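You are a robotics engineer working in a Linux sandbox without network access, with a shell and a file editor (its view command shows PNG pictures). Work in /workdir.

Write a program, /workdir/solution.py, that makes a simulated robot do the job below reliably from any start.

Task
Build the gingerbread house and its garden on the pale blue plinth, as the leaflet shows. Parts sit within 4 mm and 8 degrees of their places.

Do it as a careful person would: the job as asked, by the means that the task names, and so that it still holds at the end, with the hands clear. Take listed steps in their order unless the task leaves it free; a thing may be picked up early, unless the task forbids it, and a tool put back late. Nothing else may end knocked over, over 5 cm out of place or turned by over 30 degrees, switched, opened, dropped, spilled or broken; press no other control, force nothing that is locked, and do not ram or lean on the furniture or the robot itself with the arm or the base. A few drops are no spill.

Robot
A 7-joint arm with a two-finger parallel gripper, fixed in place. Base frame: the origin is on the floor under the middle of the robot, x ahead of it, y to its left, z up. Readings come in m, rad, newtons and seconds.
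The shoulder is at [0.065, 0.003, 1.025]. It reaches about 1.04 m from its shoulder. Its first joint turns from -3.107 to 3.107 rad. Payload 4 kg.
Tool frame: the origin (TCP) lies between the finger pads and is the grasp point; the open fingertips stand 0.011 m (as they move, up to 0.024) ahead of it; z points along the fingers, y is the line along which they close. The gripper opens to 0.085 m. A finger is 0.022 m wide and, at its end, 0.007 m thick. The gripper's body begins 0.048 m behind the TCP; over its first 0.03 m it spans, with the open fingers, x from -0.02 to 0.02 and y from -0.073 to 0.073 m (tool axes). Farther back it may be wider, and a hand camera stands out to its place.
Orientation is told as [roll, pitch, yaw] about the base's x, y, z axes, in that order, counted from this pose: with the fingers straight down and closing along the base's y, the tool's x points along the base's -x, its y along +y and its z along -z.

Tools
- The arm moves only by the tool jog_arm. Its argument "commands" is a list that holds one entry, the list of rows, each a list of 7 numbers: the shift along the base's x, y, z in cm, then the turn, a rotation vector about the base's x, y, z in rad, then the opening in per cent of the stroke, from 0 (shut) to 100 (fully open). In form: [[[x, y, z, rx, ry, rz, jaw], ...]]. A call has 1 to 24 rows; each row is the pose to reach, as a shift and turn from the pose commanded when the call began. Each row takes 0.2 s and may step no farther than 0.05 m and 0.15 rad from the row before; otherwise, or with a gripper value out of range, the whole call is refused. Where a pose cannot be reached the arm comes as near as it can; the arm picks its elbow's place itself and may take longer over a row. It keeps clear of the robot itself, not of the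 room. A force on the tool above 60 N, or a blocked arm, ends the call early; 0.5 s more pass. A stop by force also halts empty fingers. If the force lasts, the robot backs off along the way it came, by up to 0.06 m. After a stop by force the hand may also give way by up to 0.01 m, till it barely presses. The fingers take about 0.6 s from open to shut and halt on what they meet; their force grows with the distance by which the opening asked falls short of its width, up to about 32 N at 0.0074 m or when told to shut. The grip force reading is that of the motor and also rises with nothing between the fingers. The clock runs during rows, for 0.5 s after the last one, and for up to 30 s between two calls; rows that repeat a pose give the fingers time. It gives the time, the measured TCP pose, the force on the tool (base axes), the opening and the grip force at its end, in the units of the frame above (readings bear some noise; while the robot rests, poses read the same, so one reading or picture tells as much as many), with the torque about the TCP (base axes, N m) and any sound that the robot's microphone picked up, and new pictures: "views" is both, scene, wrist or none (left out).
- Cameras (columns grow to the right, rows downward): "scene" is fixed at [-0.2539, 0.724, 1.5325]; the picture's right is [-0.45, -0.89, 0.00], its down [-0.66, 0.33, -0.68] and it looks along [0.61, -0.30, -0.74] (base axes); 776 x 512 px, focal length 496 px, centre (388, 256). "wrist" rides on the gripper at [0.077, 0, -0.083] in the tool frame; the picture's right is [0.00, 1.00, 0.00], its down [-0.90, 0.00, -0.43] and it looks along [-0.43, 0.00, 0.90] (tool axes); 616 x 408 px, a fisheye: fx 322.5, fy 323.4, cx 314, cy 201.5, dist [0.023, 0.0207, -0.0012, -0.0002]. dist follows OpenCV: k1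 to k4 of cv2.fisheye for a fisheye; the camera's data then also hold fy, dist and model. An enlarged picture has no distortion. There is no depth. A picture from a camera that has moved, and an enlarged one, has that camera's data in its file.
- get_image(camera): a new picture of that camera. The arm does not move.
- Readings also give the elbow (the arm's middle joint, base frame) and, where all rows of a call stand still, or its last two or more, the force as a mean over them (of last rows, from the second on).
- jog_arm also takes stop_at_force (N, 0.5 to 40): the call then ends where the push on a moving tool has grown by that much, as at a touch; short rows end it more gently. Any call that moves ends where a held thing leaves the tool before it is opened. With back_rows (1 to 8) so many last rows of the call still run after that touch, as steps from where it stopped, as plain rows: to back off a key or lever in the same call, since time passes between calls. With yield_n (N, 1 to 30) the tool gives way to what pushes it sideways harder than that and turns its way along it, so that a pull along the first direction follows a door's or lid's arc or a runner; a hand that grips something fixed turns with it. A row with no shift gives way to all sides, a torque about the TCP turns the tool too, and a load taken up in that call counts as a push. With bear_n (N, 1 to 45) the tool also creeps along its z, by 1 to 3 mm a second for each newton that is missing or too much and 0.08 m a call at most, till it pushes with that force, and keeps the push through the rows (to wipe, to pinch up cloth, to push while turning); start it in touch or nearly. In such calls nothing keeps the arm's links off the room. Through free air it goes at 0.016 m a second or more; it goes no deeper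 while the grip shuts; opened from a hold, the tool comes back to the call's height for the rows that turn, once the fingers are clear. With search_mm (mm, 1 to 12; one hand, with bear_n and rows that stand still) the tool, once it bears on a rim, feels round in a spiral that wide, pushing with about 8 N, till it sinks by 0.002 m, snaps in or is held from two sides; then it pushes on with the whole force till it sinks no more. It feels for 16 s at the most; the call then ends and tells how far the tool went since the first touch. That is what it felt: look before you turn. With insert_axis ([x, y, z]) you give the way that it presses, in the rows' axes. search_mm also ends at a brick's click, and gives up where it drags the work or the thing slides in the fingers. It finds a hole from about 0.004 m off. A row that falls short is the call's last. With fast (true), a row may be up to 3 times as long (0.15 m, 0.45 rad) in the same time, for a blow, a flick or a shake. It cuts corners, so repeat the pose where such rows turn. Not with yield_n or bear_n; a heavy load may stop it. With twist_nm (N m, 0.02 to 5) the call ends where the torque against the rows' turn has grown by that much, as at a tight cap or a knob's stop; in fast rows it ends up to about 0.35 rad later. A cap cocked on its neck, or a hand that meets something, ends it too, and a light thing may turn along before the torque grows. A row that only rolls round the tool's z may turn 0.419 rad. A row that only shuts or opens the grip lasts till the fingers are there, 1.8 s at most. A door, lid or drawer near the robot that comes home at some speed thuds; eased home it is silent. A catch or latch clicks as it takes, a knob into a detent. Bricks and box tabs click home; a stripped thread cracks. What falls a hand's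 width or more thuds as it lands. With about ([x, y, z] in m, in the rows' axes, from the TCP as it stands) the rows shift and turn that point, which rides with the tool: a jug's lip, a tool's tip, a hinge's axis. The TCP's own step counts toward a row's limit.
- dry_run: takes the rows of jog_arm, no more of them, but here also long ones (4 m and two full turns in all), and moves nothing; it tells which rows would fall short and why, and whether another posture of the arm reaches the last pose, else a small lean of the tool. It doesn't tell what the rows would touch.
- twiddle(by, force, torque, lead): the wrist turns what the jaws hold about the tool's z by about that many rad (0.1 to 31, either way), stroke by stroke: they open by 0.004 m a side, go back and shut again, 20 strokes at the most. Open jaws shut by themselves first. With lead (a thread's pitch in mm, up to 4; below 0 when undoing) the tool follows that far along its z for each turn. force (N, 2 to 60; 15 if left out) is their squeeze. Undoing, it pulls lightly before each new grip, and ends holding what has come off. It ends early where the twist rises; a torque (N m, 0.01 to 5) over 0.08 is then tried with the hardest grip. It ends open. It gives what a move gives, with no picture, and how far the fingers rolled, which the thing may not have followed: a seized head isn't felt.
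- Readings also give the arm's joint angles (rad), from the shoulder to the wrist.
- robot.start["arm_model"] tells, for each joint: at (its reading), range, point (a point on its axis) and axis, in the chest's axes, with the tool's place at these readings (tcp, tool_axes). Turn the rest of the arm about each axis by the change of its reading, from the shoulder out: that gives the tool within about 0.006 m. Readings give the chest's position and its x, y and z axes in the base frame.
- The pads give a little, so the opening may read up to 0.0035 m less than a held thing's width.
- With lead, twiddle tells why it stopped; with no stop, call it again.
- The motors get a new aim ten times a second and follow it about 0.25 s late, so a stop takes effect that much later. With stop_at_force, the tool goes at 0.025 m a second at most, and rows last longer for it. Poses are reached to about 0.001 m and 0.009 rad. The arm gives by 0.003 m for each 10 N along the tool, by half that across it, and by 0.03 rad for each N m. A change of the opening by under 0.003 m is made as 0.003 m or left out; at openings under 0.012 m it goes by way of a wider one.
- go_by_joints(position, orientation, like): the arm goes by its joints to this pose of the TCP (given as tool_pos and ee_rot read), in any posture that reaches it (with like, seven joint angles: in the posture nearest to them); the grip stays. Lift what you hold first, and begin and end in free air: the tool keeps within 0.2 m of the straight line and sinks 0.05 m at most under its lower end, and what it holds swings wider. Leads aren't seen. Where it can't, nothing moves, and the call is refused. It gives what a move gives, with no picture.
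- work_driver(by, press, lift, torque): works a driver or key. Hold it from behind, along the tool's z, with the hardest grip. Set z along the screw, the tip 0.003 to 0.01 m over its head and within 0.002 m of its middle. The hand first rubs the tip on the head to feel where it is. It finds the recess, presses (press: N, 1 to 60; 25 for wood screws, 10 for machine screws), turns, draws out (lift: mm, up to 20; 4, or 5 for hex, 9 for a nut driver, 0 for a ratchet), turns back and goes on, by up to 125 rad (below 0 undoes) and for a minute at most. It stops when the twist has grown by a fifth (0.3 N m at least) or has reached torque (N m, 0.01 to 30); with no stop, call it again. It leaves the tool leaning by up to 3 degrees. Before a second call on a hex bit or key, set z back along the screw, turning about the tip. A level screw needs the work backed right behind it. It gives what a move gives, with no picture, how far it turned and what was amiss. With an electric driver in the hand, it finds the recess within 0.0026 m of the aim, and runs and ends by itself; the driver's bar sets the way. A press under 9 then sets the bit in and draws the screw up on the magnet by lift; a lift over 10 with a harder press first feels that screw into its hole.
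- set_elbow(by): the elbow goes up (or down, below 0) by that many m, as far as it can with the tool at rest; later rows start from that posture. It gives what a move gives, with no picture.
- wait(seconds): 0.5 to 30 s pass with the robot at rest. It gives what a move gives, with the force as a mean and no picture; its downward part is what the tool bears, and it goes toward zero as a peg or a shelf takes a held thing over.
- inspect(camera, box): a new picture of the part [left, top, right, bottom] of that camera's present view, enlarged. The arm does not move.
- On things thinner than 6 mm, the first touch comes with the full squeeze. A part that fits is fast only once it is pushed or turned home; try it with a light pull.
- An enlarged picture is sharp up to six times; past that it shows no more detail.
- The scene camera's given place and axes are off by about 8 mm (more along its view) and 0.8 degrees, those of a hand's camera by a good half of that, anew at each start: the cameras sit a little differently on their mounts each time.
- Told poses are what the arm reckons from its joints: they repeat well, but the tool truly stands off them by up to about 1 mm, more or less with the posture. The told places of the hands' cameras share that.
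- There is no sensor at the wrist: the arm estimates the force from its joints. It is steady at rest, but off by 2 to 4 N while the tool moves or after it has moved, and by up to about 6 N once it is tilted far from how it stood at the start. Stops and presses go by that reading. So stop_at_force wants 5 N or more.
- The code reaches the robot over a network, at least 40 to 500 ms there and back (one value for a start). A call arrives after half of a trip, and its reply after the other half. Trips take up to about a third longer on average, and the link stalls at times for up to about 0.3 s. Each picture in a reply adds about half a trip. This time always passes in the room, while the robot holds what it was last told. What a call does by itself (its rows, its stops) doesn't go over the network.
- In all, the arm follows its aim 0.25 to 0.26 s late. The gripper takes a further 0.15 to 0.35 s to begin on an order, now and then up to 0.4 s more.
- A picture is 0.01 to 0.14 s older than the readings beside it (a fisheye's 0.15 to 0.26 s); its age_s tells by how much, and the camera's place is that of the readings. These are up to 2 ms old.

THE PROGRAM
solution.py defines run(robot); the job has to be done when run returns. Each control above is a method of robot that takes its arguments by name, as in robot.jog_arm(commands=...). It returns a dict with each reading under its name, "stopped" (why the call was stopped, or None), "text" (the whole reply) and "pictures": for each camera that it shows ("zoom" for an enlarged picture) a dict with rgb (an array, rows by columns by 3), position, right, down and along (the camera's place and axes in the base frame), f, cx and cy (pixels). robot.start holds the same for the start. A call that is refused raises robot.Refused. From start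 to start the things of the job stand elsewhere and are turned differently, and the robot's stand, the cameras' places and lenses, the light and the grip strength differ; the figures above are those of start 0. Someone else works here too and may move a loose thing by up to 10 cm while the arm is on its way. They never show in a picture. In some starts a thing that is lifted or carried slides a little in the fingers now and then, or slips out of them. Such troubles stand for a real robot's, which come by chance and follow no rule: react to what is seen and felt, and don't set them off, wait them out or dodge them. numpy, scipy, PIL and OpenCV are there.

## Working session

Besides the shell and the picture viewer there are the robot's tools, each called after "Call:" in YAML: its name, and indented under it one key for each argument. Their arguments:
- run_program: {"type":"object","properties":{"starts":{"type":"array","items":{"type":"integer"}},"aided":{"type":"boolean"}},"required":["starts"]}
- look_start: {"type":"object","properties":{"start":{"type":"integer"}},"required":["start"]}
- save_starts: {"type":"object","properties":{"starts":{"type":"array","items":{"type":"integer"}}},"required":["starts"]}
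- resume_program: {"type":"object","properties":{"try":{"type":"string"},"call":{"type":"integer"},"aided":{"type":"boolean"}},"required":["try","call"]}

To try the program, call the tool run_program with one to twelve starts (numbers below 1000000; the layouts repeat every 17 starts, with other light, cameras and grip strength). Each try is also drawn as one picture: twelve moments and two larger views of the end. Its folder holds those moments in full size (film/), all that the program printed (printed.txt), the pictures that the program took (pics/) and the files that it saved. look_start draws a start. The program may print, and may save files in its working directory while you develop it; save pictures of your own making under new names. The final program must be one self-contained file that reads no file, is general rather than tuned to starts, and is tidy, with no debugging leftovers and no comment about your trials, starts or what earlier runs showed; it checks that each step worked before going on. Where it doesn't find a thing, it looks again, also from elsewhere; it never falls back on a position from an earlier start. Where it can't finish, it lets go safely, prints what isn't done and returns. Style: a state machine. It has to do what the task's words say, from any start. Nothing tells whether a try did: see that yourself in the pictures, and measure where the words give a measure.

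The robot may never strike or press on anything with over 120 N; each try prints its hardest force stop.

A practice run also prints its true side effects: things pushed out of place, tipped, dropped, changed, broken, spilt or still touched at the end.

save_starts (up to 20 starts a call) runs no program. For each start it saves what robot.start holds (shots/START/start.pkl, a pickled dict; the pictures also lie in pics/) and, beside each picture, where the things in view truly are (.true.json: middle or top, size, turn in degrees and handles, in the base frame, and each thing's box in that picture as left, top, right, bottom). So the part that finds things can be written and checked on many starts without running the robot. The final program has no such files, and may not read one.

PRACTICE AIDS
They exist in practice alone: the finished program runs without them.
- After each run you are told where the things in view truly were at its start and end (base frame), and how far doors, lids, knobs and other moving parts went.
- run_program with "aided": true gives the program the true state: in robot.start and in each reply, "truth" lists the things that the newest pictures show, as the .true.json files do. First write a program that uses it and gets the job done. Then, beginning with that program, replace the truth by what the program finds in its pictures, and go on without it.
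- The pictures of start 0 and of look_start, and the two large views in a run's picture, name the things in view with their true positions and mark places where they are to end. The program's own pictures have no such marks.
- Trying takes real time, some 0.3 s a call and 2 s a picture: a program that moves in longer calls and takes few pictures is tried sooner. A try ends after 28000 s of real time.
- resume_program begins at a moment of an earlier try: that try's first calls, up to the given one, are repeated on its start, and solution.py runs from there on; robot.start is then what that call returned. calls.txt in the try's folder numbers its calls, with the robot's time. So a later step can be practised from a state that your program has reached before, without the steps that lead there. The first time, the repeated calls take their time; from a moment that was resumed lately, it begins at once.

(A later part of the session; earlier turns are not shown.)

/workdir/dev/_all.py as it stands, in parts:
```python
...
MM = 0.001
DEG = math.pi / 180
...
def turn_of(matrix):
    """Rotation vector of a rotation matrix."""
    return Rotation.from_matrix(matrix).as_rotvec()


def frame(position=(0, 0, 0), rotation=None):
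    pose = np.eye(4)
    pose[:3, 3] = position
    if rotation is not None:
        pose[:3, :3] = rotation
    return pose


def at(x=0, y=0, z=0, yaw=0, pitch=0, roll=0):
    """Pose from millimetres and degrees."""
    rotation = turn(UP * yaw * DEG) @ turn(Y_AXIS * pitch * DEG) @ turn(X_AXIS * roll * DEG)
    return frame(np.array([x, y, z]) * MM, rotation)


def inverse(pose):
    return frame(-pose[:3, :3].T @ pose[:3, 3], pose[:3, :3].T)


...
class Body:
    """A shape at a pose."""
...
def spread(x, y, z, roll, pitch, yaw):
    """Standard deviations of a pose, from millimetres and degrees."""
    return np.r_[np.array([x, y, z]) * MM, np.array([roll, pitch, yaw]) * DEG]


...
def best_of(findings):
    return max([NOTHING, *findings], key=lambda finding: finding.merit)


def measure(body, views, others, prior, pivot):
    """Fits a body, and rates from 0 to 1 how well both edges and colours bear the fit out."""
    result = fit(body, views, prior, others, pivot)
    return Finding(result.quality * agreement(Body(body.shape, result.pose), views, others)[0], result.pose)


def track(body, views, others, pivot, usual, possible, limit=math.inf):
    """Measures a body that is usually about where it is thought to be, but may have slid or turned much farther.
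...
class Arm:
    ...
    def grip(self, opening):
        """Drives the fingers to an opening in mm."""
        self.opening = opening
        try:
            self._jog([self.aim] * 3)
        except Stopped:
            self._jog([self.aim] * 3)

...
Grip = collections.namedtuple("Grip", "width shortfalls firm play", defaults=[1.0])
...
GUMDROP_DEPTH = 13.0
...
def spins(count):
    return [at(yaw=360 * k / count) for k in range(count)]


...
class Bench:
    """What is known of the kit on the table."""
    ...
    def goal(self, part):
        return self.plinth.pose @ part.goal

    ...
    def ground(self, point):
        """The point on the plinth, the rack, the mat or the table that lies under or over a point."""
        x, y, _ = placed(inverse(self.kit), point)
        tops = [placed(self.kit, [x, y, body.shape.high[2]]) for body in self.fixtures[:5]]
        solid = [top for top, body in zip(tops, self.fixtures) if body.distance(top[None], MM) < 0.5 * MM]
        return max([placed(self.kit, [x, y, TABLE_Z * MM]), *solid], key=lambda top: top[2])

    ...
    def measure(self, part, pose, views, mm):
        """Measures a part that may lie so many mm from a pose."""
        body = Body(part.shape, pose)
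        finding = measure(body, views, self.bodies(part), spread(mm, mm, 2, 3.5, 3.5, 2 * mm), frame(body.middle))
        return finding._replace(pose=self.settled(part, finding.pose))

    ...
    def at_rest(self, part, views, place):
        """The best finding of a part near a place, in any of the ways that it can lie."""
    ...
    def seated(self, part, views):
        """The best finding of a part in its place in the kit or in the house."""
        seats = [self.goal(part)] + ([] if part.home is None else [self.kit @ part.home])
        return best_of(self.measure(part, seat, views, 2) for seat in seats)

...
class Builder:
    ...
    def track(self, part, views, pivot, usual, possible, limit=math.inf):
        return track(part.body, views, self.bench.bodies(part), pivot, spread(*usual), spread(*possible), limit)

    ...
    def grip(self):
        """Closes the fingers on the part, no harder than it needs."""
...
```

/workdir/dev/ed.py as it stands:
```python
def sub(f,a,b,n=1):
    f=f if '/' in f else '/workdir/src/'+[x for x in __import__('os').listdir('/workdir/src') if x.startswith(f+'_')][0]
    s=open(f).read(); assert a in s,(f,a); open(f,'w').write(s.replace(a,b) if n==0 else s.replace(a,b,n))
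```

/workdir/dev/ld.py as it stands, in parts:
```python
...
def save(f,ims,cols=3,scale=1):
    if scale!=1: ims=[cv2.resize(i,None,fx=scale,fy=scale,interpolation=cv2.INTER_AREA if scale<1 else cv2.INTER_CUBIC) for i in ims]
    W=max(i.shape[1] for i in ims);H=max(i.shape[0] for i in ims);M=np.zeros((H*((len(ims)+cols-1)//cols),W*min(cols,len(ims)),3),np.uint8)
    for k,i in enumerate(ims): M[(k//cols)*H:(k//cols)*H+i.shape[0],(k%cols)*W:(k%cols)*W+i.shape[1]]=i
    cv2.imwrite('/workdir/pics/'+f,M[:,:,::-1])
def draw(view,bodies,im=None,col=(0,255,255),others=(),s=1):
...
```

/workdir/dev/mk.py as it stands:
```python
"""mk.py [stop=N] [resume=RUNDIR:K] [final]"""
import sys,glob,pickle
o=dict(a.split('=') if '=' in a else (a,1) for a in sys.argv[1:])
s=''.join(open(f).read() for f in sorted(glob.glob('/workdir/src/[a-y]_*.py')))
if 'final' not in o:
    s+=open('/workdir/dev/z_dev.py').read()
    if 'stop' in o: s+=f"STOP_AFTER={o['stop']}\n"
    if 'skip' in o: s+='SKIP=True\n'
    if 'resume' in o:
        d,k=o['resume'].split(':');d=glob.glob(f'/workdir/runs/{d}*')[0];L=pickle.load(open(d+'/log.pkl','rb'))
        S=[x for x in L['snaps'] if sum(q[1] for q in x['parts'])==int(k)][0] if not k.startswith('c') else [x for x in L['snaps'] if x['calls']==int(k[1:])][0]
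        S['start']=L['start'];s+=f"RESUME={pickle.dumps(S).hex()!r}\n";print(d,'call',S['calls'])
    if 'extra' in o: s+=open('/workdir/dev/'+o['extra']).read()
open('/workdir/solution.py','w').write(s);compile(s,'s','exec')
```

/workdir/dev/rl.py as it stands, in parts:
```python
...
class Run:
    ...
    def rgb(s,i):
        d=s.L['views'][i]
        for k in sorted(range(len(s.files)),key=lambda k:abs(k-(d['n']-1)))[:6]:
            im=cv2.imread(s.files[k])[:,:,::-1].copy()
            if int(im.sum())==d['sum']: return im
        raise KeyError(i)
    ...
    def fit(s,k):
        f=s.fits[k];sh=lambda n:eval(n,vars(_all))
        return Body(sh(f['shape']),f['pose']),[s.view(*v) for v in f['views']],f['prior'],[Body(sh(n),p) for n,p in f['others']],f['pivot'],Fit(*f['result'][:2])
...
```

```bash
cd /workdir; cat src/h_plan.py
```

```text
# ---------------------------------------------------------------------------------------------------- planning

CLEAR, ROOMY, TIGHT = 15 * MM, 8 * MM, 0.6 * MM
EASY, DETOUR, HOPELESS = 13.0, 3.0, 45.0
Pick = collections.namedtuple("Pick", "cost pose opening")
Place = collections.namedtuple("Place", "cost goal route stages retreat opening")
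Plan = collections.namedtuple("Plan", "cost grasp pick place final")
Viewpoint = collections.namedtuple("Viewpoint", "cost sight tool")


def crowding(movers, bodies):
    """A cost that grows as the movers come near the bodies, and is prohibitive where they touch."""
    distances = gaps(movers, bodies, ROOMY)
    return 3 * ((1 - distances / ROOMY) ** 2).sum() + HOPELESS * (distances.min() < TIGHT)


def cheapest(options, bound=HOPELESS):
    """The cheapest outcome under a bound; each option is a least cost and a function that works out the rest."""
    best = None
    for least, work_out in sorted(options, key=lambda option: option[0]):
        if least >= bound:
            break
        outcome = work_out(least)
        if outcome is not None and outcome.cost < bound:
            best, bound = outcome, outcome.cost
    return best


def wariness(part, tool):
    """A cost for a pose of the tool that is like one at which something went wrong with the part."""
    return sum(2.5 * max(0.0, 1 - np.abs((tool - other) * [1, 1, 1, 40]).max() / 0.7) for other in part.mishaps)


def raised(pose, mm):
    return shifted(pose, mm * MM * UP)


class Planner:
    """Chooses grasps, ways and viewpoints that the arm reaches and that keep the hand off everything else."""

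    def __init__(self, arm, cameras, bench):
        self.arm, self.cameras, self.bench = arm, cameras, bench

    def strain(self, tool):
        """A cost that grows as the joints come near their limits, at a pose and over it."""
        if tool[2, 2] > -0.4 or abs(tool[2, 1]) > 0.65:
            return HOPELESS
        slack = min(self.arm.slack(tool), self.arm.slack(raised(tool, 80)))
        wound = abs(self.arm.joints_for(tool)[6]) > 2.9
        return HOPELESS if slack < 0.08 else 6 * max(0.0, 0.45 - slack) + 0.7 * wound

    def pick(self, part, pose, grasp, bound=HOPELESS):
        """The best way to come down with a grasp on a part at a pose."""
        bodies = self.bench.bodies(part) + [self.bench.leaflet(placed(pose, part.shape.corners))]

        def work_out(twin, opening, least):
            hands = [Body(hand(opening), raised(twin @ grasp.pose, rise)) for rise in (0, 15, 35, 60)]
            return Pick(least + crowding(hands, bodies), twin, opening)

        options = []
        for twin in (pose @ twin for twin in part.kind.twins):
            tool = twin @ grasp.pose
            cost = self.strain(tool) + 30 * tool[2, 1] ** 2 + wariness(part, tool)
            options += [(cost + extra, functools.partial(work_out, twin, round(grasp.grip.width + play)))
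                        for play, extra in ((13, 0), (7, 0.5))]
        return cheapest(options, bound)

    def routes(self, entry):
        """Ways for a part to get over its goal: straight, from the front, or askew between the gables.

        Askew, it swings shut like a door from inside the house, so that neither end can catch on a gable's edge.
        """
        front = shifted(entry, -45 * MM * self.bench.kit[:3, 0])
        inward = unit((placed(self.bench.plinth.pose, HOUSE_MIDDLE) - entry[:3, 3]) * [1, 1, 0])
        askew = [shifted(entry, 19 * MM * inward) @ at(yaw=twist) for twist in (25, -25)]
        return [(0.0, [raised(entry, 25), entry]), (0.8, [raised(front, 20), front, entry]),
                *[(0.3, [raised(pose, 60), pose, entry]) for pose in askew]]

    def place(self, part, goal, stages, grasp, bound=HOPELESS):
        """The best way to bring a part to a goal with a grasp, and to leave it there."""
        bodies = self.bench.bodies(part) + [self.bench.leaflet()]
        closed, opening = round(grasp.grip.width), round(grasp.grip.width + 9)

        def bring(twin, route, least):
            above = [raised(route[0], rise) for rise in (25, 50)]
            cost = crowding([Body(hand(closed), pose @ grasp.pose) for pose in route + above], bodies)
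            cost += crowding([Body(part.shape, pose) for pose in route[:-1] + above], bodies)
            cost += 3 * (1 - self.visible(part, route[-1], route[-1] @ grasp.pose))
            return Place(least + cost, twin, route, stages, None, opening)

        def leave(place, tool, retreat, least):
            hands = [Body(hand(opening), raised(shifted(tool, retreat * share), rise))
                     for share, rise in ((0, 0), (0.3, 0), (0.6, 0), (1, 0), (1, 25), (1, 50))]
            return place._replace(cost=least + crowding(hands, bodies), retreat=retreat)

        def work_out(twin, least):
            tool = raised(twin, stages[-1]) @ grasp.pose
            if gaps([Body(hand(opening), tool)], bodies, ROOMY).min() < TIGHT:
                return None
            place = cheapest([(least + extra + 0.5 * self.strain(route[0] @ grasp.pose),
                               functools.partial(bring, twin, route))
                              for extra, route in self.routes(raised(twin, stages[0]))], bound)
            ways = [UP, -tool[:3, 2], -self.bench.kit[:3, 0]]
            return place and cheapest([(place.cost + 0.1 * rank, functools.partial(leave, place, tool, way * 45 * MM))
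                                       for rank, way in enumerate(ways) if abs(way @ tool[:3, 1]) < 0.15], bound)

        tools = [goal @ twin @ grasp.pose for twin in part.kind.twins]
        return cheapest([(self.strain(tool) + 30 * twin[2, 1] ** 2 + wariness(part, tool),
                          functools.partial(work_out, goal @ twin))
                         for twin, tool in zip(part.kind.twins, tools)], bound)

    def visible(self, part, pose, tool):
        """The share of a part at a pose that the rest of the kit leaves open to the wrist camera."""
        points = placed(pose, part.shape.cloud[::len(part.shape.cloud) // 40 + 1])
        eye = (tool @ self.cameras.mount)[:3, 3]
        return 1 - np.any([body.hides(points, eye) for body in self.bench.part_bodies(part)], 0).mean()

    def transfer(self, part, goal, stages, final):
        """The best plan for taking a part to a goal with one grasp, or None."""
        def work_out(grasp, least):
            pick = self.pick(part, part.pose, grasp, HOPELESS - least)
            place = pick and self.place(part, goal, stages, grasp, HOPELESS - least - pick.cost)
            return place and Plan(least + pick.cost + place.cost, grasp, pick, place, final)

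        return cheapest([(grasp.cost, functools.partial(work_out, grasp)) for grasp in part.kind.grasps])

    def stations(self, part):
        """Where a part can be set down for a while, and by which stages: vacant slots, or a free spot of the mat."""
        bench, shape = self.bench, part.shape
        foot = shape.corners[shape.corners[:, 2] < -10 * MM]
        slots = [(bench.kit @ other.home, part.kind.stages) for other in bench.parts if other.home is not None and (
            other is part or other.done and len(foot) and other.shape.distance(foot).max() < 0.1 * MM)]
        if slots and part.pose[2, 2] > 0.9:
            return slots
        obstacles, edge = [bench.plinth, *bench.fixtures[3:], *bench.part_bodies(part)], round(shape.radius / MM)

        def worth(spot):
            column = spot + np.outer(np.arange(3, 40, 6) * MM, UP)
            room = min(body.distance(column, shape.radius + 0.05) for body in obstacles) - shape.radius
            return min(room, 3 * room - 0.03) - 0.25 * abs(np.linalg.norm((spot - self.arm.shoulder)[:2]) - 0.55)

        spot = max((bench.point(x, y, MAT_Z) for x in range(edge - 165, 125 - edge, 15)
                    for y in range(edge - 415, 415 - edge, 15)), key=worth)
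        return slots + [(lying(shape, frame(rotation=bench.kit[:3, :3]) @ spin @ rest, spot), (12, 0))
                        for rest in part.kind.rests for spin in spins(8)]

    def plan(self, part):
        """The first leg of the best way for a part to its place, with up to two stops for a new grasp, or None."""
        goal, stages = self.bench.goal(part), part.kind.stages
        direct = self.transfer(part, goal, stages, True)
        if direct is not None and direct.cost < EASY:
            return direct

        def costs(way, *where):
            outcomes = [way(part, *where, grasp) for grasp in part.kind.grasps]
            return np.array([math.inf if outcome is None else outcome.cost + grasp.cost / 2
                             for outcome, grasp in zip(outcomes, part.kind.grasps)])

        stations = self.stations(part)
        table = np.array([costs(self.pick, pose) for pose, _ in stations])
        onward = (table + costs(self.place, goal, stages)).min(1)
        onward = np.minimum(onward, ((table[:, None] + table).min(2) + DETOUR + onward).min(1))
        totals = (table + costs(self.pick, part.pose)).min(1) + DETOUR + onward
        for index in np.argsort(totals):
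            if totals[index] < (math.inf if direct is None else direct.cost):
                leg = self.transfer(part, *stations[index], False)
                if leg is not None:
                    return leg
        return direct

    def removal(self, part):
        """The best plan for taking a part off the house and setting it down out of the way, or None."""
        legs = [self.transfer(part, *station, False) for station in self.stations(part)]
        return min(filter(None, legs), key=lambda leg: leg.cost, default=None)

    def refuge(self, part, grasp):
        """The best way to set a held part down out of the way, or None."""
        places = [self.place(part, pose, stages, grasp) for pose, stages in self.stations(part)]
        return min(filter(None, places), key=lambda place: place.cost, default=None)

    def viewpoints(self, target, distance, count, part=None):
        """Tool poses from which the wrist camera sees a point from well different directions."""
        bodies, options = self.bench.bodies(), []
        for heading, tilt in itertools.product(np.arange(0, 360, 20) * DEG, (0.1, 0.35, 0.6, 0.8)):
            tool = self.cameras.tool_for(target, distance, heading, tilt)
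            if self.arm.slack(tool) > 0.15 and abs(self.arm.joints_for(tool)[6]) < 2.9:
                options.append((abs(tilt - 0.4), unit(target - (tool @ self.cameras.mount)[:3, 3]), tool))

        def work_out(sight, tool, least):
            room = gaps([Body(hand(round(self.arm.opening)), tool)], [*bodies, self.bench.leaflet([target])], 0.02)
            unseen = 0 if part is None else 1 - self.visible(part, part.pose, tool)
            return Viewpoint(least + 4 * unseen + HOPELESS * (room.min() < 0.02), sight, tool)

        chosen, joints = [], self.arm.joints
        for _ in range(count):
            best = cheapest([(cost + 0.15 * np.abs(self.arm.joints_for(tool) - joints).max()
                              + sum(4 * max(0.0, 0.65 - np.linalg.norm(sight - other.sight)) for other in chosen),
                              functools.partial(work_out, sight, tool)) for cost, sight, tool in options])
            if best is not None:
                chosen.append(best)
                joints = self.arm.joints_for(best.tool)
        return [viewpoint.tool for viewpoint in chosen]

    def crossing(self, goal, carried):
        """The lowest arch on which the hand, with what it carries, gets from over where it is to over a goal."""
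        bodies, shapes = self.bench.bodies(carried), [(hand(round(self.arm.opening)), np.eye(4))]
        if carried is not None:
            shapes.append((carried.shape, carried.held))
        tools, rises = [self.arm.aim, *self.arm.course(self.arm.aim, goal)], []
        for tool in tools:
            for rise in np.arange(0, 0.25, 0.008):
                lifted = self.arm.within_reach(shifted(tool, rise * UP))
                if gaps([Body(shape, lifted @ offset) for shape, offset in shapes], bodies, CLEAR).min() >= CLEAR:
                    break
            rises.append(rise)
        arch = np.array(rises)
        for first, last in itertools.combinations(range(len(arch)), 2):
            chord = np.linspace(rises[first], rises[last], last - first + 1)
            arch[first:last + 1] = np.maximum(arch[first:last + 1], chord)
        return [self.arm.within_reach(shifted(tool, rise * UP)) for tool, rise in zip(tools, arch)]
```

```bash
cd /workdir; cat src/e_arm.py
```

```text
# ---------------------------------------------------------------------------------------------------- the arm

DOWN = np.diag([-1.0, 1.0, -1.0])
UPPER_ARM, FOREARM, WRIST, LONGEST = 0.4208, 0.3144, 0.3095, 0.729
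STROKE = 85.0
ARM_LINKS = [Shape([(lathed([(60, -60), (60, length / MM + 60)], 8), "white")]) for length in (UPPER_ARM, FOREARM)]


class Stopped(Exception):
    """A move ended before its goal."""


class Arm:
    """Moves the tool; keeps the readings, the commanded pose (`aim`) and where the last move began (`origin`)."""

    def __init__(self, robot):
        self.robot = robot
        model = robot.start["arm_model"]
        self.ranges = np.array(model["range"])
        self.shoulder = np.array(robot.start["chest position"]) + [*model["point"][0][:2], model["point"][1][2]]
        self._read(robot.start)
        self.aim = self.origin = self.pose
        self.opening, self.arrivals = STROKE, 0

    def _read(self, reply):
        self.pose = frame(reply["tool_pos"], Rotation.from_euler("xyz", reply["ee_rot"]).as_matrix() @ DOWN)
        self.joints, self.elbow = np.array(reply["joint angles"]), np.array(reply["elbow"])
        self.force = np.array(reply["contact_force"])
        self.width, self.squeeze = reply["gripper_width"] / MM, reply["grip_force"]
        if reply["stopped"]:
            self.aim, self.arrivals = self.pose, 0
            raise Stopped(reply["stopped"])

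    def joints_for(self, pose):
        """Joint angles that reach a pose with the elbow at its highest."""
        reach = pose[:3, 3] - WRIST * pose[:3, 2] - self.shoulder
        bend = math.acos(np.clip((reach @ reach - UPPER_ARM ** 2 - FOREARM ** 2) / (2 * UPPER_ARM * FOREARM), -1, 1))
        heading = math.atan2(reach[1], reach[0])
        lift = (math.atan2(math.hypot(*reach[:2]), reach[2])
                - math.atan2(FOREARM * math.sin(bend), UPPER_ARM + FOREARM * math.cos(bend)))
        rest = (turn(UP * heading) @ turn(Y_AXIS * (lift + bend))).T @ pose[:3, :3]
        roll, flex = -math.atan2(rest[1, 2], rest[0, 2]), math.acos(np.clip(rest[2, 2], -1, 1))
        spin = math.pi - math.atan2(rest[2, 1], -rest[2, 0])
        if abs(roll) > 1.9:
            roll, flex, spin = wrapped(roll + math.pi), -flex, spin + math.pi
        return np.array([heading, lift, 0, bend, roll, flex, wrapped(spin)])

    def slack(self, pose):
        """How far, in rad, the joints stay from their limits and the elbow from being straight, at a pose.

        The last joint is left out: a small swing of the elbow makes up for what it lacks of a whole turn.
        """
        joints = self.joints_for(pose)
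        return min((joints - self.ranges[:, 0])[:6].min(), (self.ranges[:, 1] - joints)[:6].min(), joints[3] - 0.2)

    def within_reach(self, pose):
        """A pose, drawn in toward the shoulder if the arm would have to be straight for it."""
        reach = pose[:3, 3] - WRIST * pose[:3, 2] - self.shoulder
        spare = math.sqrt(LONGEST ** 2 - reach[2] ** 2) - math.hypot(*reach[:2])
        return shifted(pose, unit(reach * [1, 1, 0]) * min(0.0, spare))

    def course(self, start, goal):
        """Poses on the straight line to a goal, turning the way round that the joints allow."""
        first, last = self.joints_for(start), self.joints_for(goal)
        first, last = (np.array([j[0], j[1] + j[3], j[5] * math.sin(j[4]), j[5] * math.cos(j[4]), j[4] + j[6]])
                       for j in (first, last))
        twist = self.joints[4] + self.joints[6]
        first[4] = twist + wrapped(first[4] - twist)
        count = 1 + int(max(np.linalg.norm(goal[:3, 3] - start[:3, 3]) / 0.02, np.abs(last - first).max() / 0.15))
        poses = []
        for share in np.linspace(0, 1, count + 1)[1:]:
            heading, dip, *flex, twist = first + share * (last - first)
            rotation = turn(UP * heading) @ turn(Y_AXIS * dip) @ turn([*flex, 0]) @ turn(UP * (math.pi - twist))
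            poses.append(self.within_reach(frame(start[:3, 3] + share * (goal[:3, 3] - start[:3, 3]), rotation)))
        return poses

    def links(self):
        """The upper arm and the forearm where they now are."""
        ends = [self.shoulder, self.elbow, placed(self.pose, -WRIST * UP)]
        return [Body(link, frame(start, turn(turn_between(UP, end - start))))
                for link, start, end in zip(ARM_LINKS, ends, ends[1:])]

    def _jog(self, poses, **options):
        rows = [[*(pose[:3, 3] - self.aim[:3, 3]) * 100, *turn_of(pose[:3, :3] @ self.aim[:3, :3].T),
                 100 * self.opening / STROKE] for pose in poses]
        reply = self.robot.jog_arm(commands=[np.array(rows).tolist()], **options)
        self._read(reply)
        self.aim = self.pose if "out of reach" in reply["text"] else poses[-1]

    def follow(self, poses, speed=0.18, **options):
        """Goes through the poses, starting and stopping softly; tells whether the tool got to the last one.

        The robot doesn't tell its commanded pose, so after each plain move `aim` is drawn toward the measured pose.
        """
        poses = [self.aim, *poses]
        rows_to = np.cumsum([0] + [max(np.linalg.norm(b[:3, 3] - a[:3, 3]) / (0.2 * speed),
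                                       np.linalg.norm(turn_of(b[:3, :3] @ a[:3, :3].T)) / 0.11, 1e-6)
                                   for a, b in zip(poses, poses[1:])])
        positions = interp1d(rows_to, [pose[:3, 3] for pose in poses], axis=0)
        rotations = Slerp(rows_to, Rotation.from_matrix([pose[:3, :3] for pose in poses]))
        stops = np.linspace(0, rows_to[-1], math.ceil(rows_to[-1] / 20) + 1)
        for begin, end in zip(stops, stops[1:]):
            steps = np.r_[0.35, 0.7, np.ones(max(0, math.ceil(end - begin - 2.1))), 0.7, 0.35]
            marks = np.minimum(begin + np.cumsum(steps) / steps.sum() * (end - begin), rows_to[-1])
            rows = [frame(positions(mark), rotations(mark).as_matrix()) for mark in marks]
            self._jog(rows, **options)
            miss = motion_of(inverse(rows[-1]) @ self.pose)
            short = np.linalg.norm(miss[:3]) > 3 * MM or np.linalg.norm(miss[3:]) > 0.025
            if not options:
                self.arrivals = 0 if short else self.arrivals + 1
                self.aim = between(self.aim, self.pose, max(0.08, 1 / (self.arrivals + 1)))
            if short:
                return False
        return True

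    def move(self, *poses, speed=0.12, **options):
        """Goes through the poses in straight lines."""
        self.origin = self.aim
        if not self.follow(poses, speed, **options) and not self.follow(poses[-1:], speed / 2, **options):
            raise Stopped("the arm fell short of its goal")

    def feel(self, pose, speed, force):
        """Goes toward a pose until it meets a force; tells whether the way was free."""
        self.origin = self.aim
        try:
            return self.follow([pose], speed, stop_at_force=force)
        except Stopped:
            return False

    def back_off(self):
        """Goes a short way back toward where the last move began."""
        way = np.linalg.norm((self.origin - self.aim)[:3, 3])
        self.move(between(self.aim, self.origin, 25 * MM / max(way, 25 * MM)), speed=0.04)

    def travel(self, poses):
        """Goes a long way through free air with the elbow up; an arm that has wound itself up unwinds high above."""
        self.origin = shifted(self.aim, 0.2 * UP)
        for _ in range(3):
            arrived = self.follow(poses)
            if abs(self.joints[2]) > 0.25 or not arrived:
                self._read(self.robot.set_elbow(by=0.4))
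            if arrived and abs(self.joints[2]) < 1.2:
                return
            misses = [np.linalg.norm(motion_of(inverse(pose) @ self.pose) * [5, 5, 5, 1, 1, 1]) for pose in poses]
            poses = poses[np.argmin(misses):]
        self.follow([self.aloft(self.aim)])
        self.swing(self.aloft(poses[-1]))
        self.move(poses[-1])

    def aloft(self, pose):
        """A pose, lifted to the height of the shoulder."""
        return self.within_reach(shifted(pose, max(0.0, self.shoulder[2] - pose[2, 3]) * UP))

    def swing(self, goal):
        """Goes by the joints, into the posture with the elbow at its highest."""
        angles = Rotation.from_matrix(goal[:3, :3] @ DOWN).as_euler("xyz")
        self._read(self.robot.go_by_joints(position=goal[:3, 3].tolist(), orientation=angles.tolist(),
                                           like=self.joints_for(goal).tolist()))
        self.aim = goal

    def grip(self, opening):
        """Drives the fingers to an opening in mm."""
        self.opening = opening
        try:
            self._jog([self.aim] * 3)
        except Stopped:
            self._jog([self.aim] * 3)

    def rest(self):
        """Lets the arm settle, so that the next picture shows it where the readings say."""
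        self._jog([self.aim])


class Cameras:
    """Takes pictures and corrects them for how each camera truly sits and renders colours."""

    def __init__(self, robot, arm):
        self.robot, self.arm = robot, arm
        self.lenses = {name: View(picture) for name, picture in robot.start["pictures"].items()}
        self.mount = inverse(arm.pose) @ self.lenses["wrist"].pose
        self.errors = {name: np.eye(4) for name in self.lenses}
        self.whites = dict.fromkeys(self.lenses)

    def _view(self, camera, picture):
        view, opening = View(picture), round(self.arm.width)
        view.pose, view.white = view.pose @ self.errors[camera], self.whites[camera]
        view.blockers = [Body(hand(opening, camera == "scene"), self.arm.pose)]
        view.blockers += self.arm.links() if camera == "scene" else []
        return view

    def whole(self, camera):
        return self._view(camera, self.robot.get_image(camera=camera)["pictures"][camera])

    def close_up(self, camera, points, least=90):
        """An enlarged picture that holds the points, or the whole picture if they lie outside it."""
        lens = self.lenses[camera]
        if camera == "wrist":
            lens.pose = self.arm.pose @ self.mount
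        pixels = lens.project(placed(lens.pose @ inverse(lens.pose @ self.errors[camera]), points))
        low, high = np.maximum(pixels.min(0), 0), np.minimum(pixels.max(0), lens.size)
        if (high - low).min() <= 0:
            return self.whole(camera)
        half = np.minimum(max((high - low).max() * 0.55, least / 2), lens.size / 2)
        middle = np.clip((low + high) / 2, half, lens.size - half)
        corners = [int(value) for value in (*middle - half, *middle + half)]
        return self._view(camera, self.robot.inspect(camera=camera, box=corners)["pictures"]["zoom"])

    def tool_for(self, target, distance, heading, tilt, above=0.12):
        """The tool's pose from which the wrist camera sees a target `above` rad over the middle of its picture.

        It looks from a distance, toward a heading and tilted from straight down by an angle.
        """
        level = turn(UP * heading)
        sight = level @ [math.sin(tilt), 0, -math.cos(tilt)]
        rotation = level @ turn(-Y_AXIS * (tilt + above)) @ np.array([[0, 1, 0], [1, 0, 0], [0, 0, -1.0]])
        return frame(target - distance * sight, rotation) @ inverse(self.mount)
```

```bash
cd /workdir/dev; cat > t47.py <<'E'
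from rl import *
from multiprocessing import Pool
VAR={'now':((.5,.4,1.5,.7,2,1.2),(2.2,.5,4,.7,6,1.5)),
     'half':((.25,.2,.75,.35,1,.6),(1.1,.25,2,.35,3,.75)),
     'p.4':((.2,.16,.6,.28,.8,.48),(.88,.2,1.6,.28,2.4,.6)),
     'xz':((.2,.4,1.5,.7,.7,1.2),(.7,.5,4,.7,2,1.5))}
def job(d):
    R=Run(os.path.basename(d));out=[];prev=None;n=0
    for k,f in enumerate(R.fits):
        if f['shape']=='PLINTH': continue
        if f['who']!='sight_held': prev=f['state'];continue
        tool=f['views'][0][3]
        if prev=='grip': a0=inverse(tool)@f['pose'];n=0
        prev=f['state']
        if 'GUM' not in f['shape']: continue
        n+=f['state']=='insert'
        if n>1: continue
        b,V,prior,O,pv,r=R.fit(k)
        for v in V: v.shade=f['shade']
        pads=pv@at(pitch=math.atan2(-tool[2,0],-tool[2,2])/DEG) if d.split('/')[-1]<'029' else pv
        b.pose=tool@a0;row=dict(run=os.path.basename(d),k=k,state=f['state'],n=n,shape=f['shape'],up=b.pose[2,2])
        for name,(u,p) in VAR.items():
            m,pose=track(b,V,O,pads,spread(*u),spread(*p),3.5)
            g=((pose[:3,3]-b.pose[:3,3])@pads[:3,:3]/MM)*[1,1,-1]
            row[name]=np.r_[g,turn_of(pose[:3,:3]@b.pose[:3,:3].T)@pads[:3,1]/DEG,m]
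        out.append(row)
    return out
if __name__=='__main__':
    D=sorted(sum([glob.glob(f'/workdir/runs/{a}*') for a in sys.argv[1:]],[]))
    rows=sum(Pool(2).map(job,D,1),[]);pickle.dump(rows,open('t47.pkl','wb'))
    np.set_printoptions(precision=2,suppress=True,linewidth=200)
    for st in ('approach','align','insert'):
      a=[r for r in rows if r['state']==st and r['up']>.9 and (st=='insert' or r['n']==0)]
      for name in VAR:
        o=np.array([r[name] for r in a]);print(st,name,len(a),o.mean(0),o.std(0),np.percentile(np.abs(o[:,0]),[50,90,97,100]))
E
timeout 570 python t47.py 028 029
```

```text
approach now 48 [ 0.15  0.29  0.22 -0.42  0.52] [1.74 0.45 0.94 4.37 0.12] [0.49 1.91 4.84 8.17]
approach half 48 [0.4  0.15 0.14 0.42 0.49] [0.67 0.27 0.82 0.98 0.13] [0.32 0.82 2.22 3.56]
approach p.4 48 [0.32 0.09 0.05 0.38 0.47] [0.53 0.19 0.78 0.65 0.13] [0.26 0.64 1.78 2.67]
approach xz 48 [0.27 0.26 0.04 0.23 0.5 ] [0.45 0.44 0.92 0.58 0.14] [0.18 0.65 1.14 2.64]
align now 51 [ 0.04  0.22  0.12 -0.34  0.37] [1.57 0.38 0.98 3.23 0.14] [ 0.32  1.05  2.3  10.04]
align half 51 [0.15 0.08 0.19 0.09 0.34] [0.32 0.18 0.57 0.32 0.14] [0.1  0.42 0.96 1.55]
align p.4 51 [0.15 0.07 0.15 0.07 0.33] [0.33 0.16 0.53 0.23 0.13] [0.07 0.37 1.24 1.58]
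align xz 51 [0.14 0.24 0.05 0.07 0.35] [0.24 0.39 1.08 0.26 0.13] [0.07 0.35 0.71 1.24]
insert now 48 [-0.16  0.22  0.36 -0.22  0.43] [1.64 0.44 1.76 0.8  0.12] [0.31 1.03 5.2  7.7 ]
insert half 48 [ 0.16  0.04  0.42 -0.07  0.39] [0.5  0.19 0.96 0.22 0.13] [0.09 0.52 1.45 2.36]
insert p.4 48 [ 0.17  0.02  0.42 -0.05  0.38] [0.56 0.13 0.9  0.15 0.14] [0.08 0.92 1.6  2.36]
insert xz 48 [ 0.09  0.21  0.49 -0.03  0.41] [0.28 0.42 1.13 0.11 0.12] [0.03 0.18 0.79 1.59]
```

```bash
cd /workdir; grep -H "left the fingers" runs/0[12]*/printed.txt | sed -e 's/runs.//' -e 's/.printed.txt:the/ /' -e 's/ has left.*//' | sort | uniq -c; ls runs | wc -l; grep -l "not done" runs/02[3-9]*/printed.txt
```

```text
      1 015_start0  chimney
      1 015_start19  door gable
      1 017_start12  right roof panel
      1 017_start19  left roof panel
      1 017_start19  right roof panel
      1 017_start21  left roof panel
      1 023_start40  chimney
      1 024_start49  orange gumdrop
      1 026_start53  chimney
      1 027_start54  left roof panel
      1 028_start53  left roof panel
      1 028_start59  ridge roll
      1 028_start63  orange gumdrop
      1 029_start66  orange gumdrop
104
runs/024_start44/printed.txt
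runs/024_start49/printed.txt
runs/026_start53/printed.txt
runs/027_start44/printed.txt
runs/027_start54/printed.txt
runs/028_start66/printed.txt
```

```bash
cd /workdir/dev; cat ld.py | head -20; cat > t48.py <<'E'
from rl import *
np.set_printoptions(precision=1,suppress=True,linewidth=200)
R=Run('029_start66');goal=R.kit@at(-42,-70,-13);ims=[]
for k in (179,193,196,206,228):
    b,V,prior,O,pv,r=R.fit(k)
    for v in V: v.shade=1
    res=[]
    for s in [at()]+[spin@at(z=12,pitch=25)@at(z=-4) for spin in spins(6)]:
        body=Body(b.shape,goal@s);f=measure(body,V,O,spread(2,2,2,7,7,4),frame(body.middle));res.append(f)
    f=best_of(res);L=inverse(goal)@f.pose
    print(k,np.round([x.merit*10 for x in res],1),'old',r.quality.round(2),L[:3,3]/MM,math.acos(L[2,2])/DEG)
    for v in V: ims.append(cv2.resize(draw(v,[Body(b.shape,f.pose)],v.rgb.copy(),(0,255,255),O),(320,320)))
save('m.png',ims,5)
E
python mk.py >/dev/null; python t48.py
```

```text
import glob,json,sys,os,pickle
_src=''.join(open(f).read() for f in sorted(glob.glob('/workdir/src/[a-y]_*.py')))
open('/workdir/dev/_all.py','w').write(_src)
from _all import *
def pic(f):
    c=json.load(open(f.replace('.png','.json')));c['rgb']=cv2.imread(f)[:,:,::-1].copy();return c
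def save(f,ims,cols=3,scale=1):
    if scale!=1: ims=[cv2.resize(i,None,fx=scale,fy=scale,interpolation=cv2.INTER_AREA if scale<1 else cv2.INTER_CUBIC) for i in ims]
    W=max(i.shape[1] for i in ims);H=max(i.shape[0] for i in ims);M=np.zeros((H*((len(ims)+cols-1)//cols),W*min(cols,len(ims)),3),np.uint8)
    for k,i in enumerate(ims): M[(k//cols)*H:(k//cols)*H+i.shape[0],(k%cols)*W:(k%cols)*W+i.shape[1]]=i
    cv2.imwrite('/workdir/pics/'+f,M[:,:,::-1])
def draw(view,bodies,im=None,col=(0,255,255),others=(),s=1):
    if im is None: im=view.rgb.copy() if s==1 else cv2.resize(view.rgb,None,fx=s,fy=s,interpolation=cv2.INTER_CUBIC)
    for b in bodies:
        P,T,n1,n2,out,L,c=b.shape.edges;R=b.pose[:3,:3];P=placed(b.pose,P);e=view.eye-P
        f1=((n1@R.T)*e).sum(1)>0;f2=((n2@R.T)*e).sum(1)>0;d=(n1*n2).sum(1)
        k=(f1!=f2)|(f1&f2&((d<.85)|(d>.9999)));k&=view.sees(P,[*bodies,*others])
        for p,t,l in zip(P[k],T[k]@R.T,L[k]):
            u=((view.project([p-t*l*.3,p+t*l*.3])+.5)*s-.5)*16
            cv2.line(im,tuple(u[0].astype(int)),tuple(u[1].astype(int)),col,1,cv2.LINE_AA,4)
179 [2.1 0.5 0.6 0.4 4.7 5.1 2.3] old 0.45 [ 1.4  0.8 11.4] 27.141055115485685
193 [3.6 0.8 0.8 3.8 6.1 5.8 1.2] old 0.31 [ 2.6  0.  10.6] 30.35926742710797
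196 [1.9 1.6 1.2 1.  5.  4.7 1.2] old 0.51 [ 1.   0.9 10.3] 26.578702206046586
206 [4.  1.2 1.2 0.7 3.1 3.7 3.1] old 0.47 [ 0.2 -1.8  5.5] 9.881542627413664
228 [2.2 4.5 4.4 1.  1.1 1.1 1.2] old 0.24 [-2.9 -0.2  8.1] 32.51426103659578
```

View /workdir/pics/m.png

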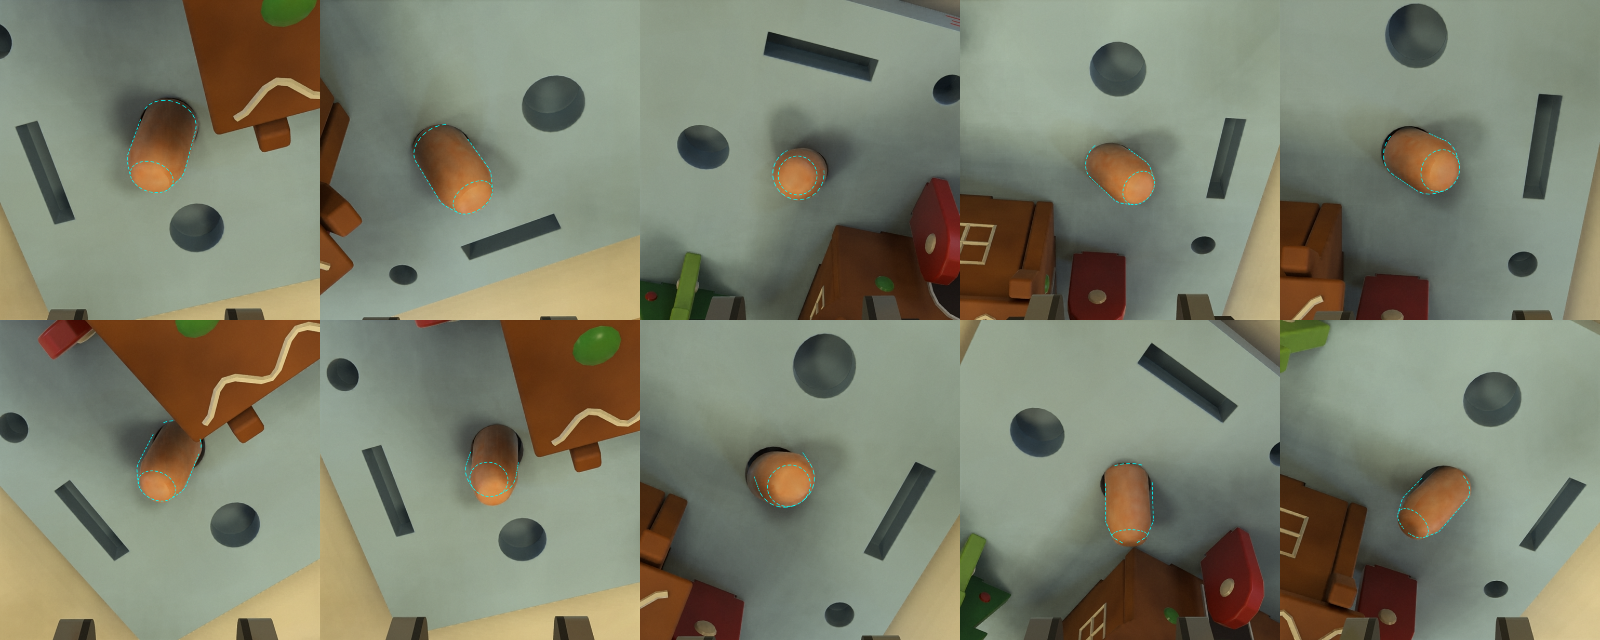

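```bash
cd /workdir/dev; cat ed.py; python - <<'E'
from ed import sub
sub('f','''# and how freely the part may shift in it.''','''# and how freely the part may shift in it, along and about the axes of the pads.''')
sub('f','''# Twins are turns that leave a part the same, rests the ways it can lie, stages the heights by which it is let down.
Kind = collections.namedtuple("Kind", "shape colour grasps twins rests stages")''','''# Twins are turns that leave a part the same, rests the ways it can lie, stages the heights by which it is let down,
# and wedges the ways it can stick in the mouth of its socket.
Kind = collections.namedtuple("Kind", "shape colour grasps twins rests stages wedges", defaults=[()])''')
sub('f','GUMDROP_GRIP = Grip(18, (1.2, 1.4, 1.4, 1.5, 1.6), 2.2)','GUMDROP_GRIP = Grip(18, (1.2, 1.4, 1.4, 1.5, 1.6), 2.2, (0.35, 1, 1, 1, 0.35, 1))')
sub('f','''    return Kind(shape, colour, holds, spins(24), [at(), at(pitch=90)], (GUMDROP_DEPTH + 4, GUMDROP_DEPTH - 6))''','''    return Kind(shape, colour, holds, spins(24), [at(), at(pitch=90)], (GUMDROP_DEPTH + 4, GUMDROP_DEPTH - 8.5),
                [spin @ at(z=GUMDROP_DEPTH, pitch=29) @ at(z=-3) for spin in spins(10)])''')
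sub('f','''        """The best finding of a part in its place in the kit or in the house."""
        seats = [self.goal(part)] + ([] if part.home is None else [self.kit @ part.home])''','''        """The best finding of a part in its place in the kit or in the house, or wedged over that."""
        seats = [self.goal(part) @ way for way in (at(), *part.kind.wedges)]
        seats += [] if part.home is None else [self.kit @ part.home]''')
sub('i','usual, possible = grip.play * np.array([(0.5, 0.4, 1.5, 0.7, 2, 1.2), (2.2, 0.5, 4, 0.7, 6, 1.5)])','usual, possible = np.array([(0.5, 0.4, 1.5, 0.7, 2, 1.2), (2.2, 0.5, 4, 0.7, 6, 1.5)]) * grip.play')
E
cat > t48.py <<'E'
from rl import *
import time
np.set_printoptions(precision=1,suppress=True,linewidth=200)
R=Run('029_start66');B=Bench(R.kit);p=[q for q in B.parts if q.name=='orange gumdrop'][0]
for q in B.parts[:14]: q.pose=B.goal(q)
for k in (179,193,196,206,228):
    b,V,prior,O,pv,r=R.fit(k)
    for v in V: v.shade=1
    t=time.time();f=B.seated(p,V);L=inverse(B.goal(p))@f.pose;t=time.time()-t
    print(k,round(f.merit,2),'old',r.quality.round(2),round(B.at_rest(p,V,B.ground(b.middle)).merit,2),L[:3,3]/MM,round(math.acos(L[2,2])/DEG),round(t,1))
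E
python t48.py
```

```text
def sub(f,a,b,n=1):
    f=f if '/' in f else '/workdir/src/'+[x for x in __import__('os').listdir('/workdir/src') if x.startswith(f+'_')][0]
    s=open(f).read(); assert a in s,(f,a); open(f,'w').write(s.replace(a,b) if n==0 else s.replace(a,b,n))
179 0.5 old 0.45 0.5 [ 1.1  1.1 11.4] 27 0.3
193 0.59 old 0.31 0.35 [ 1.2  1.6 10.5] 28 0.3
196 0.48 old 0.51 0.47 [ 0.8  1.6 10.3] 27 0.3
206 0.4 old 0.47 0.46 [-1.9 -3.   5.4] 3 0.4
228 0.48 old 0.24 0.3 [-2.5  0.1  8.8] 34 0.4
```

```bash
cd /workdir; cat src/a_geometry.py
```

```text
"""Builds the gingerbread house and its garden on the plinth, step by step as the leaflet shows.

The kit's parts are described by their shapes.  Each is found by fitting its shape to the pictures, gripped just
hard enough to carry it, measured again in the hand above its place, let down, and checked.  `Builder` is the state
machine that does this; everything before it is geometry, vision and arm handling.

Poses are 4 x 4 matrices in the base frame, in metres.  Shapes are written down in millimetres.
"""
import collections
import contextlib
import copy
import functools
import itertools
import math

import cv2
import numpy as np
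from scipy.interpolate import interp1d
from scipy.ndimage import gaussian_filter1d
from scipy.optimize import least_squares
from scipy.spatial import ConvexHull
from scipy.spatial.transform import Rotation, Slerp

MM = 0.001
DEG = math.pi / 180
X_AXIS, Y_AXIS, UP = np.eye(3)


# ---------------------------------------------------------------------------------------------------- geometry

def turn(vector):
    """Rotation matrix of a rotation vector."""
    return cv2.Rodrigues(np.asarray(vector, float))[0]


def turn_of(matrix):
    """Rotation vector of a rotation matrix."""
    return Rotation.from_matrix(matrix).as_rotvec()


def frame(position=(0, 0, 0), rotation=None):
    pose = np.eye(4)
    pose[:3, 3] = position
    if rotation is not None:
        pose[:3, :3] = rotation
    return pose


def at(x=0, y=0, z=0, yaw=0, pitch=0, roll=0):
    """Pose from millimetres and degrees."""
    rotation = turn(UP * yaw * DEG) @ turn(Y_AXIS * pitch * DEG) @ turn(X_AXIS * roll * DEG)
    return frame(np.array([x, y, z]) * MM, rotation)


def inverse(pose):
    return frame(-pose[:3, :3].T @ pose[:3, 3], pose[:3, :3].T)


def placed(pose, points):
    return np.asarray(points) @ pose[:3, :3].T + pose[:3, 3]


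def shifted(pose, shift):
    return frame(pose[:3, 3] + shift, pose[:3, :3])


def motion(six):
    """Pose of a small motion: three shifts, then a rotation vector."""
    return frame(six[:3], turn(six[3:]))


def motion_of(pose):
    return np.r_[pose[:3, 3], turn_of(pose[:3, :3])]


def between(start, end, share):
    return start @ motion(share * motion_of(inverse(start) @ end))


def unit(vectors):
    return vectors / (np.linalg.norm(vectors, axis=-1, keepdims=True) + 1e-12)


def wrapped(angle):
    return (angle + math.pi) % (2 * math.pi) - math.pi


def turn_between(a, b):
    """Rotation vector that takes the direction a to the direction b by the shortest way."""
    axis = np.cross(a, b)
    return unit(axis) * math.atan2(np.linalg.norm(axis), np.dot(a, b))


def box(x, y, z):
    """Corners of a box; a single number stands for the range from minus to plus that number."""
    return np.array(list(itertools.product(*[(-r, r) if np.isscalar(r) else r for r in (x, y, z)])), float)


def circle(x, y, radius, sides=24):
    angles = np.arange(sides) * 2 * math.pi / sides
    return np.c_[x + radius * np.cos(angles), y + radius * np.sin(angles)]


def rectangle(x, y, length, width):
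    return np.array([[-1, -1], [1, -1], [1, 1], [-1, 1]]) * [length / 2, width / 2] + [x, y]


def stroke(start, end, width):
    start, end = np.array(start, float), np.array(end, float)
    side = unit(end - start)[::-1] * [-width / 2, width / 2]
    return np.array([start - side, end - side, end + side, start + side])


def mirrored(outline):
    return [(-a, b) for a, b in outline]


def slab(outline, thickness):
    """Corners of a plate whose outline lies in the x-z plane."""
    return np.array([(x, y, z) for x, z in outline for y in (-thickness / 2, thickness / 2)], float)


def lathed(profile, sides=24):
    """Corners of a body of revolution about z, from (radius, height) pairs."""
    return np.vstack([np.c_[circle(0, 0, r, sides), np.full(sides, z)] for r, z in profile])


def farthest_shift(shape, before, after):
    """How far any corner of a shape is moved from one pose to another."""
    return np.linalg.norm(placed(after, shape.corners) - placed(before, shape.corners), axis=1).max()


class Shape:
    """A rigid thing: convex pieces with their colours, and marks (outlines on its faces).

    It keeps samples of its edges, for fitting to pictures, and of its skin, for colour and clearance tests.
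    """

    def __init__(self, pieces, marks=(), rounding=0.0, spacing=2.5):
        self.rounding, self.spacing = rounding * MM, spacing * MM
        self.hulls = [ConvexHull(np.asarray(corners, float) * MM) for corners, _ in pieces]
        self.colours, self.marks = [colour for _, colour in pieces], marks
        faces = [hull.equations[np.unique(hull.equations.round(6), axis=0, return_index=True)[1]]
                 for hull in self.hulls]
        self.planes = np.vstack(faces)
        self.first_plane = np.cumsum([0] + [len(f) for f in faces[:-1]])
        self.corners = np.vstack([hull.points[hull.vertices] for hull in self.hulls])
        self.low, self.high = self.corners.min(0), self.corners.max(0)
        self.middle = (self.low + self.high) / 2
        self.radius = np.linalg.norm(self.corners - self.middle, axis=1).max()

    def piece_distances(self, points):
        return np.maximum.reduceat(points @ self.planes[:, :3].T + self.planes[:, 3], self.first_plane, axis=1)

    def distance(self, points):
        """How far each point is outside the shape at least; negative inside."""
        return self.piece_distances(points).min(1)

    def hides(self, points, eye):
        """Whether the shape stands between each point and the eye."""
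        ray = eye - points
        offset = points @ self.planes[:, :3].T + self.planes[:, 3] + 0.15 * MM
        rate = ray @ self.planes[:, :3].T
        crossing = -offset / np.where(np.abs(rate) < 1e-12, 1e-12, rate)
        enter = np.maximum.reduceat(np.where(rate <= -1e-12, crossing, 0.0), self.first_plane, axis=1)
        leave = np.minimum.reduceat(np.where(rate > -1e-12, crossing, 1.0), self.first_plane, axis=1)
        return (np.maximum(enter, 0) < np.minimum(leave, 1)).any(1)

    def _bare(self, points, piece):
        distances = self.piece_distances(points)
        distances[:, piece] = 1
        return distances.min(1) > 0.1 * MM

    def _along(self, start, end):
        length = np.linalg.norm(end - start)
        count = int(min(40, max(1, round(length / self.spacing))))
        return start + np.outer((np.arange(count) + 0.5) / count, end - start), length / count

    def edges(self):
        """Samples of the edges: point, tangent, both faces' normals, outward direction, length and colour."""
        rows = []
        for piece, hull in enumerate(self.hulls):
            for face, neighbours in enumerate(hull.neighbors):
                for other in neighbours[neighbours > face]:
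                    first, second = hull.equations[[face, other], :3]
                    start, end = hull.points[np.intersect1d(hull.simplices[face], hull.simplices[other])]
                    if first @ second > 0.9999 or np.linalg.norm(end - start) < 0.9 * MM:
                        continue
                    points, length = self._along(start, end)
                    rows += [(p, unit(end - start), first, second, unit(first + second), length, self.colours[piece])
                             for p in points[self._bare(points, piece)]]
        for plane, outline, colour in self.marks:
            corners = placed(plane, np.c_[np.asarray(outline) * MM, np.zeros(len(outline))])
            normal = plane[:3, 2]
            for start, end in zip(corners, np.roll(corners, -1, 0)):
                outward = unit(np.cross(end - start, normal))
                outward *= np.sign(outward @ (start - corners.mean(0)))
                points, length = self._along(start, end)
                rows += [(p, unit(end - start), normal, normal, outward, length, colour) for p in points]
        return [np.array(column) for column in zip(*rows)]

    def skin(self):
        """Evenly spread samples of the surface: point, normal and colour."""
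        rng, rows = np.random.default_rng(0), []
        for piece, hull in enumerate(self.hulls):
            triangles = hull.points[hull.simplices]
            areas = np.linalg.norm(np.cross(*(triangles[:, 1:] - triangles[:, :1]).transpose(1, 0, 2)), axis=1)
            count = int(min(3000, hull.area / self.spacing ** 2)) + 1
            face = np.searchsorted(np.cumsum(areas), (np.arange(count) + 0.5) / count * areas.sum())
            points = np.einsum("nk,nkd->nd", rng.dirichlet([1, 1, 1], count), triangles[face])
            bare = self._bare(points, piece)
            rows += [(p, n, self.colours[piece]) for p, n in zip(points[bare], hull.equations[face[bare], :3])]
        points, normals, colours = (np.array(column) for column in zip(*rows))
        colours = colours.astype("U12")
        for plane, outline, colour in self.marks:
            flat = placed(inverse(plane), points) / MM
            sides = ConvexHull(outline).equations
            colours[(np.abs(flat[:, 2]) < 2) & ((flat[:, :2] @ sides[:, :2].T + sides[:, 2]).max(1) < 0)] = colour
        return points, normals, colours

    def cloud(self):
        """Corners, edges and skin, thinned out for clearance tests."""
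        points = np.vstack([self.corners, self.edges[0], self.skin[0]])
        return points[np.unique(np.floor(points / (2 * self.spacing)), axis=0, return_index=True)[1]]


class Body:
    """A shape at a pose."""

    def __init__(self, shape, pose):
        self.shape, self.pose = shape, pose

    @property
    def middle(self):
        return placed(self.pose, self.shape.middle)

    def distance(self, points, within):
        """Least distance of the points from the body, or `within` if none is nearer than that."""
        local = (points - self.pose[:3, 3]) @ self.pose[:3, :3]
        near = local[((local > self.shape.low - within) & (local < self.shape.high + within)).all(1)]
        return min(within, self.shape.distance(near).min()) if len(near) else within

    def hides(self, points, eye):
        back = inverse(self.pose)
        points, eye = placed(back, points), placed(back, eye)
        rays, middle = unit(points - eye), self.shape.middle - eye
        near = middle @ middle - np.maximum(rays @ middle, 0) ** 2 < self.shape.radius ** 2
        hidden = np.zeros(len(points), bool)
        if near.any():
            hidden[near] = self.shape.hides(points[near], eye)
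        return hidden


def gaps(movers, bodies, within):
    """For each of the bodies, its least distance from any of the movers, up to `within`."""
    points = np.vstack([placed(mover.pose, mover.shape.cloud) for mover in movers])
    low, high = points.min(0), points.max(0)
    result = np.full(len(bodies), within)
    for index, body in enumerate(bodies):
        middle = body.middle
        if np.linalg.norm(middle - np.clip(middle, low, high)) < body.shape.radius + within:
            result[index] = body.distance(points, within)
        if 0 < result[index] < within:
            corners = placed(body.pose, body.shape.corners)
            result[index] = min(mover.distance(corners, result[index]) for mover in movers)
    return result
```

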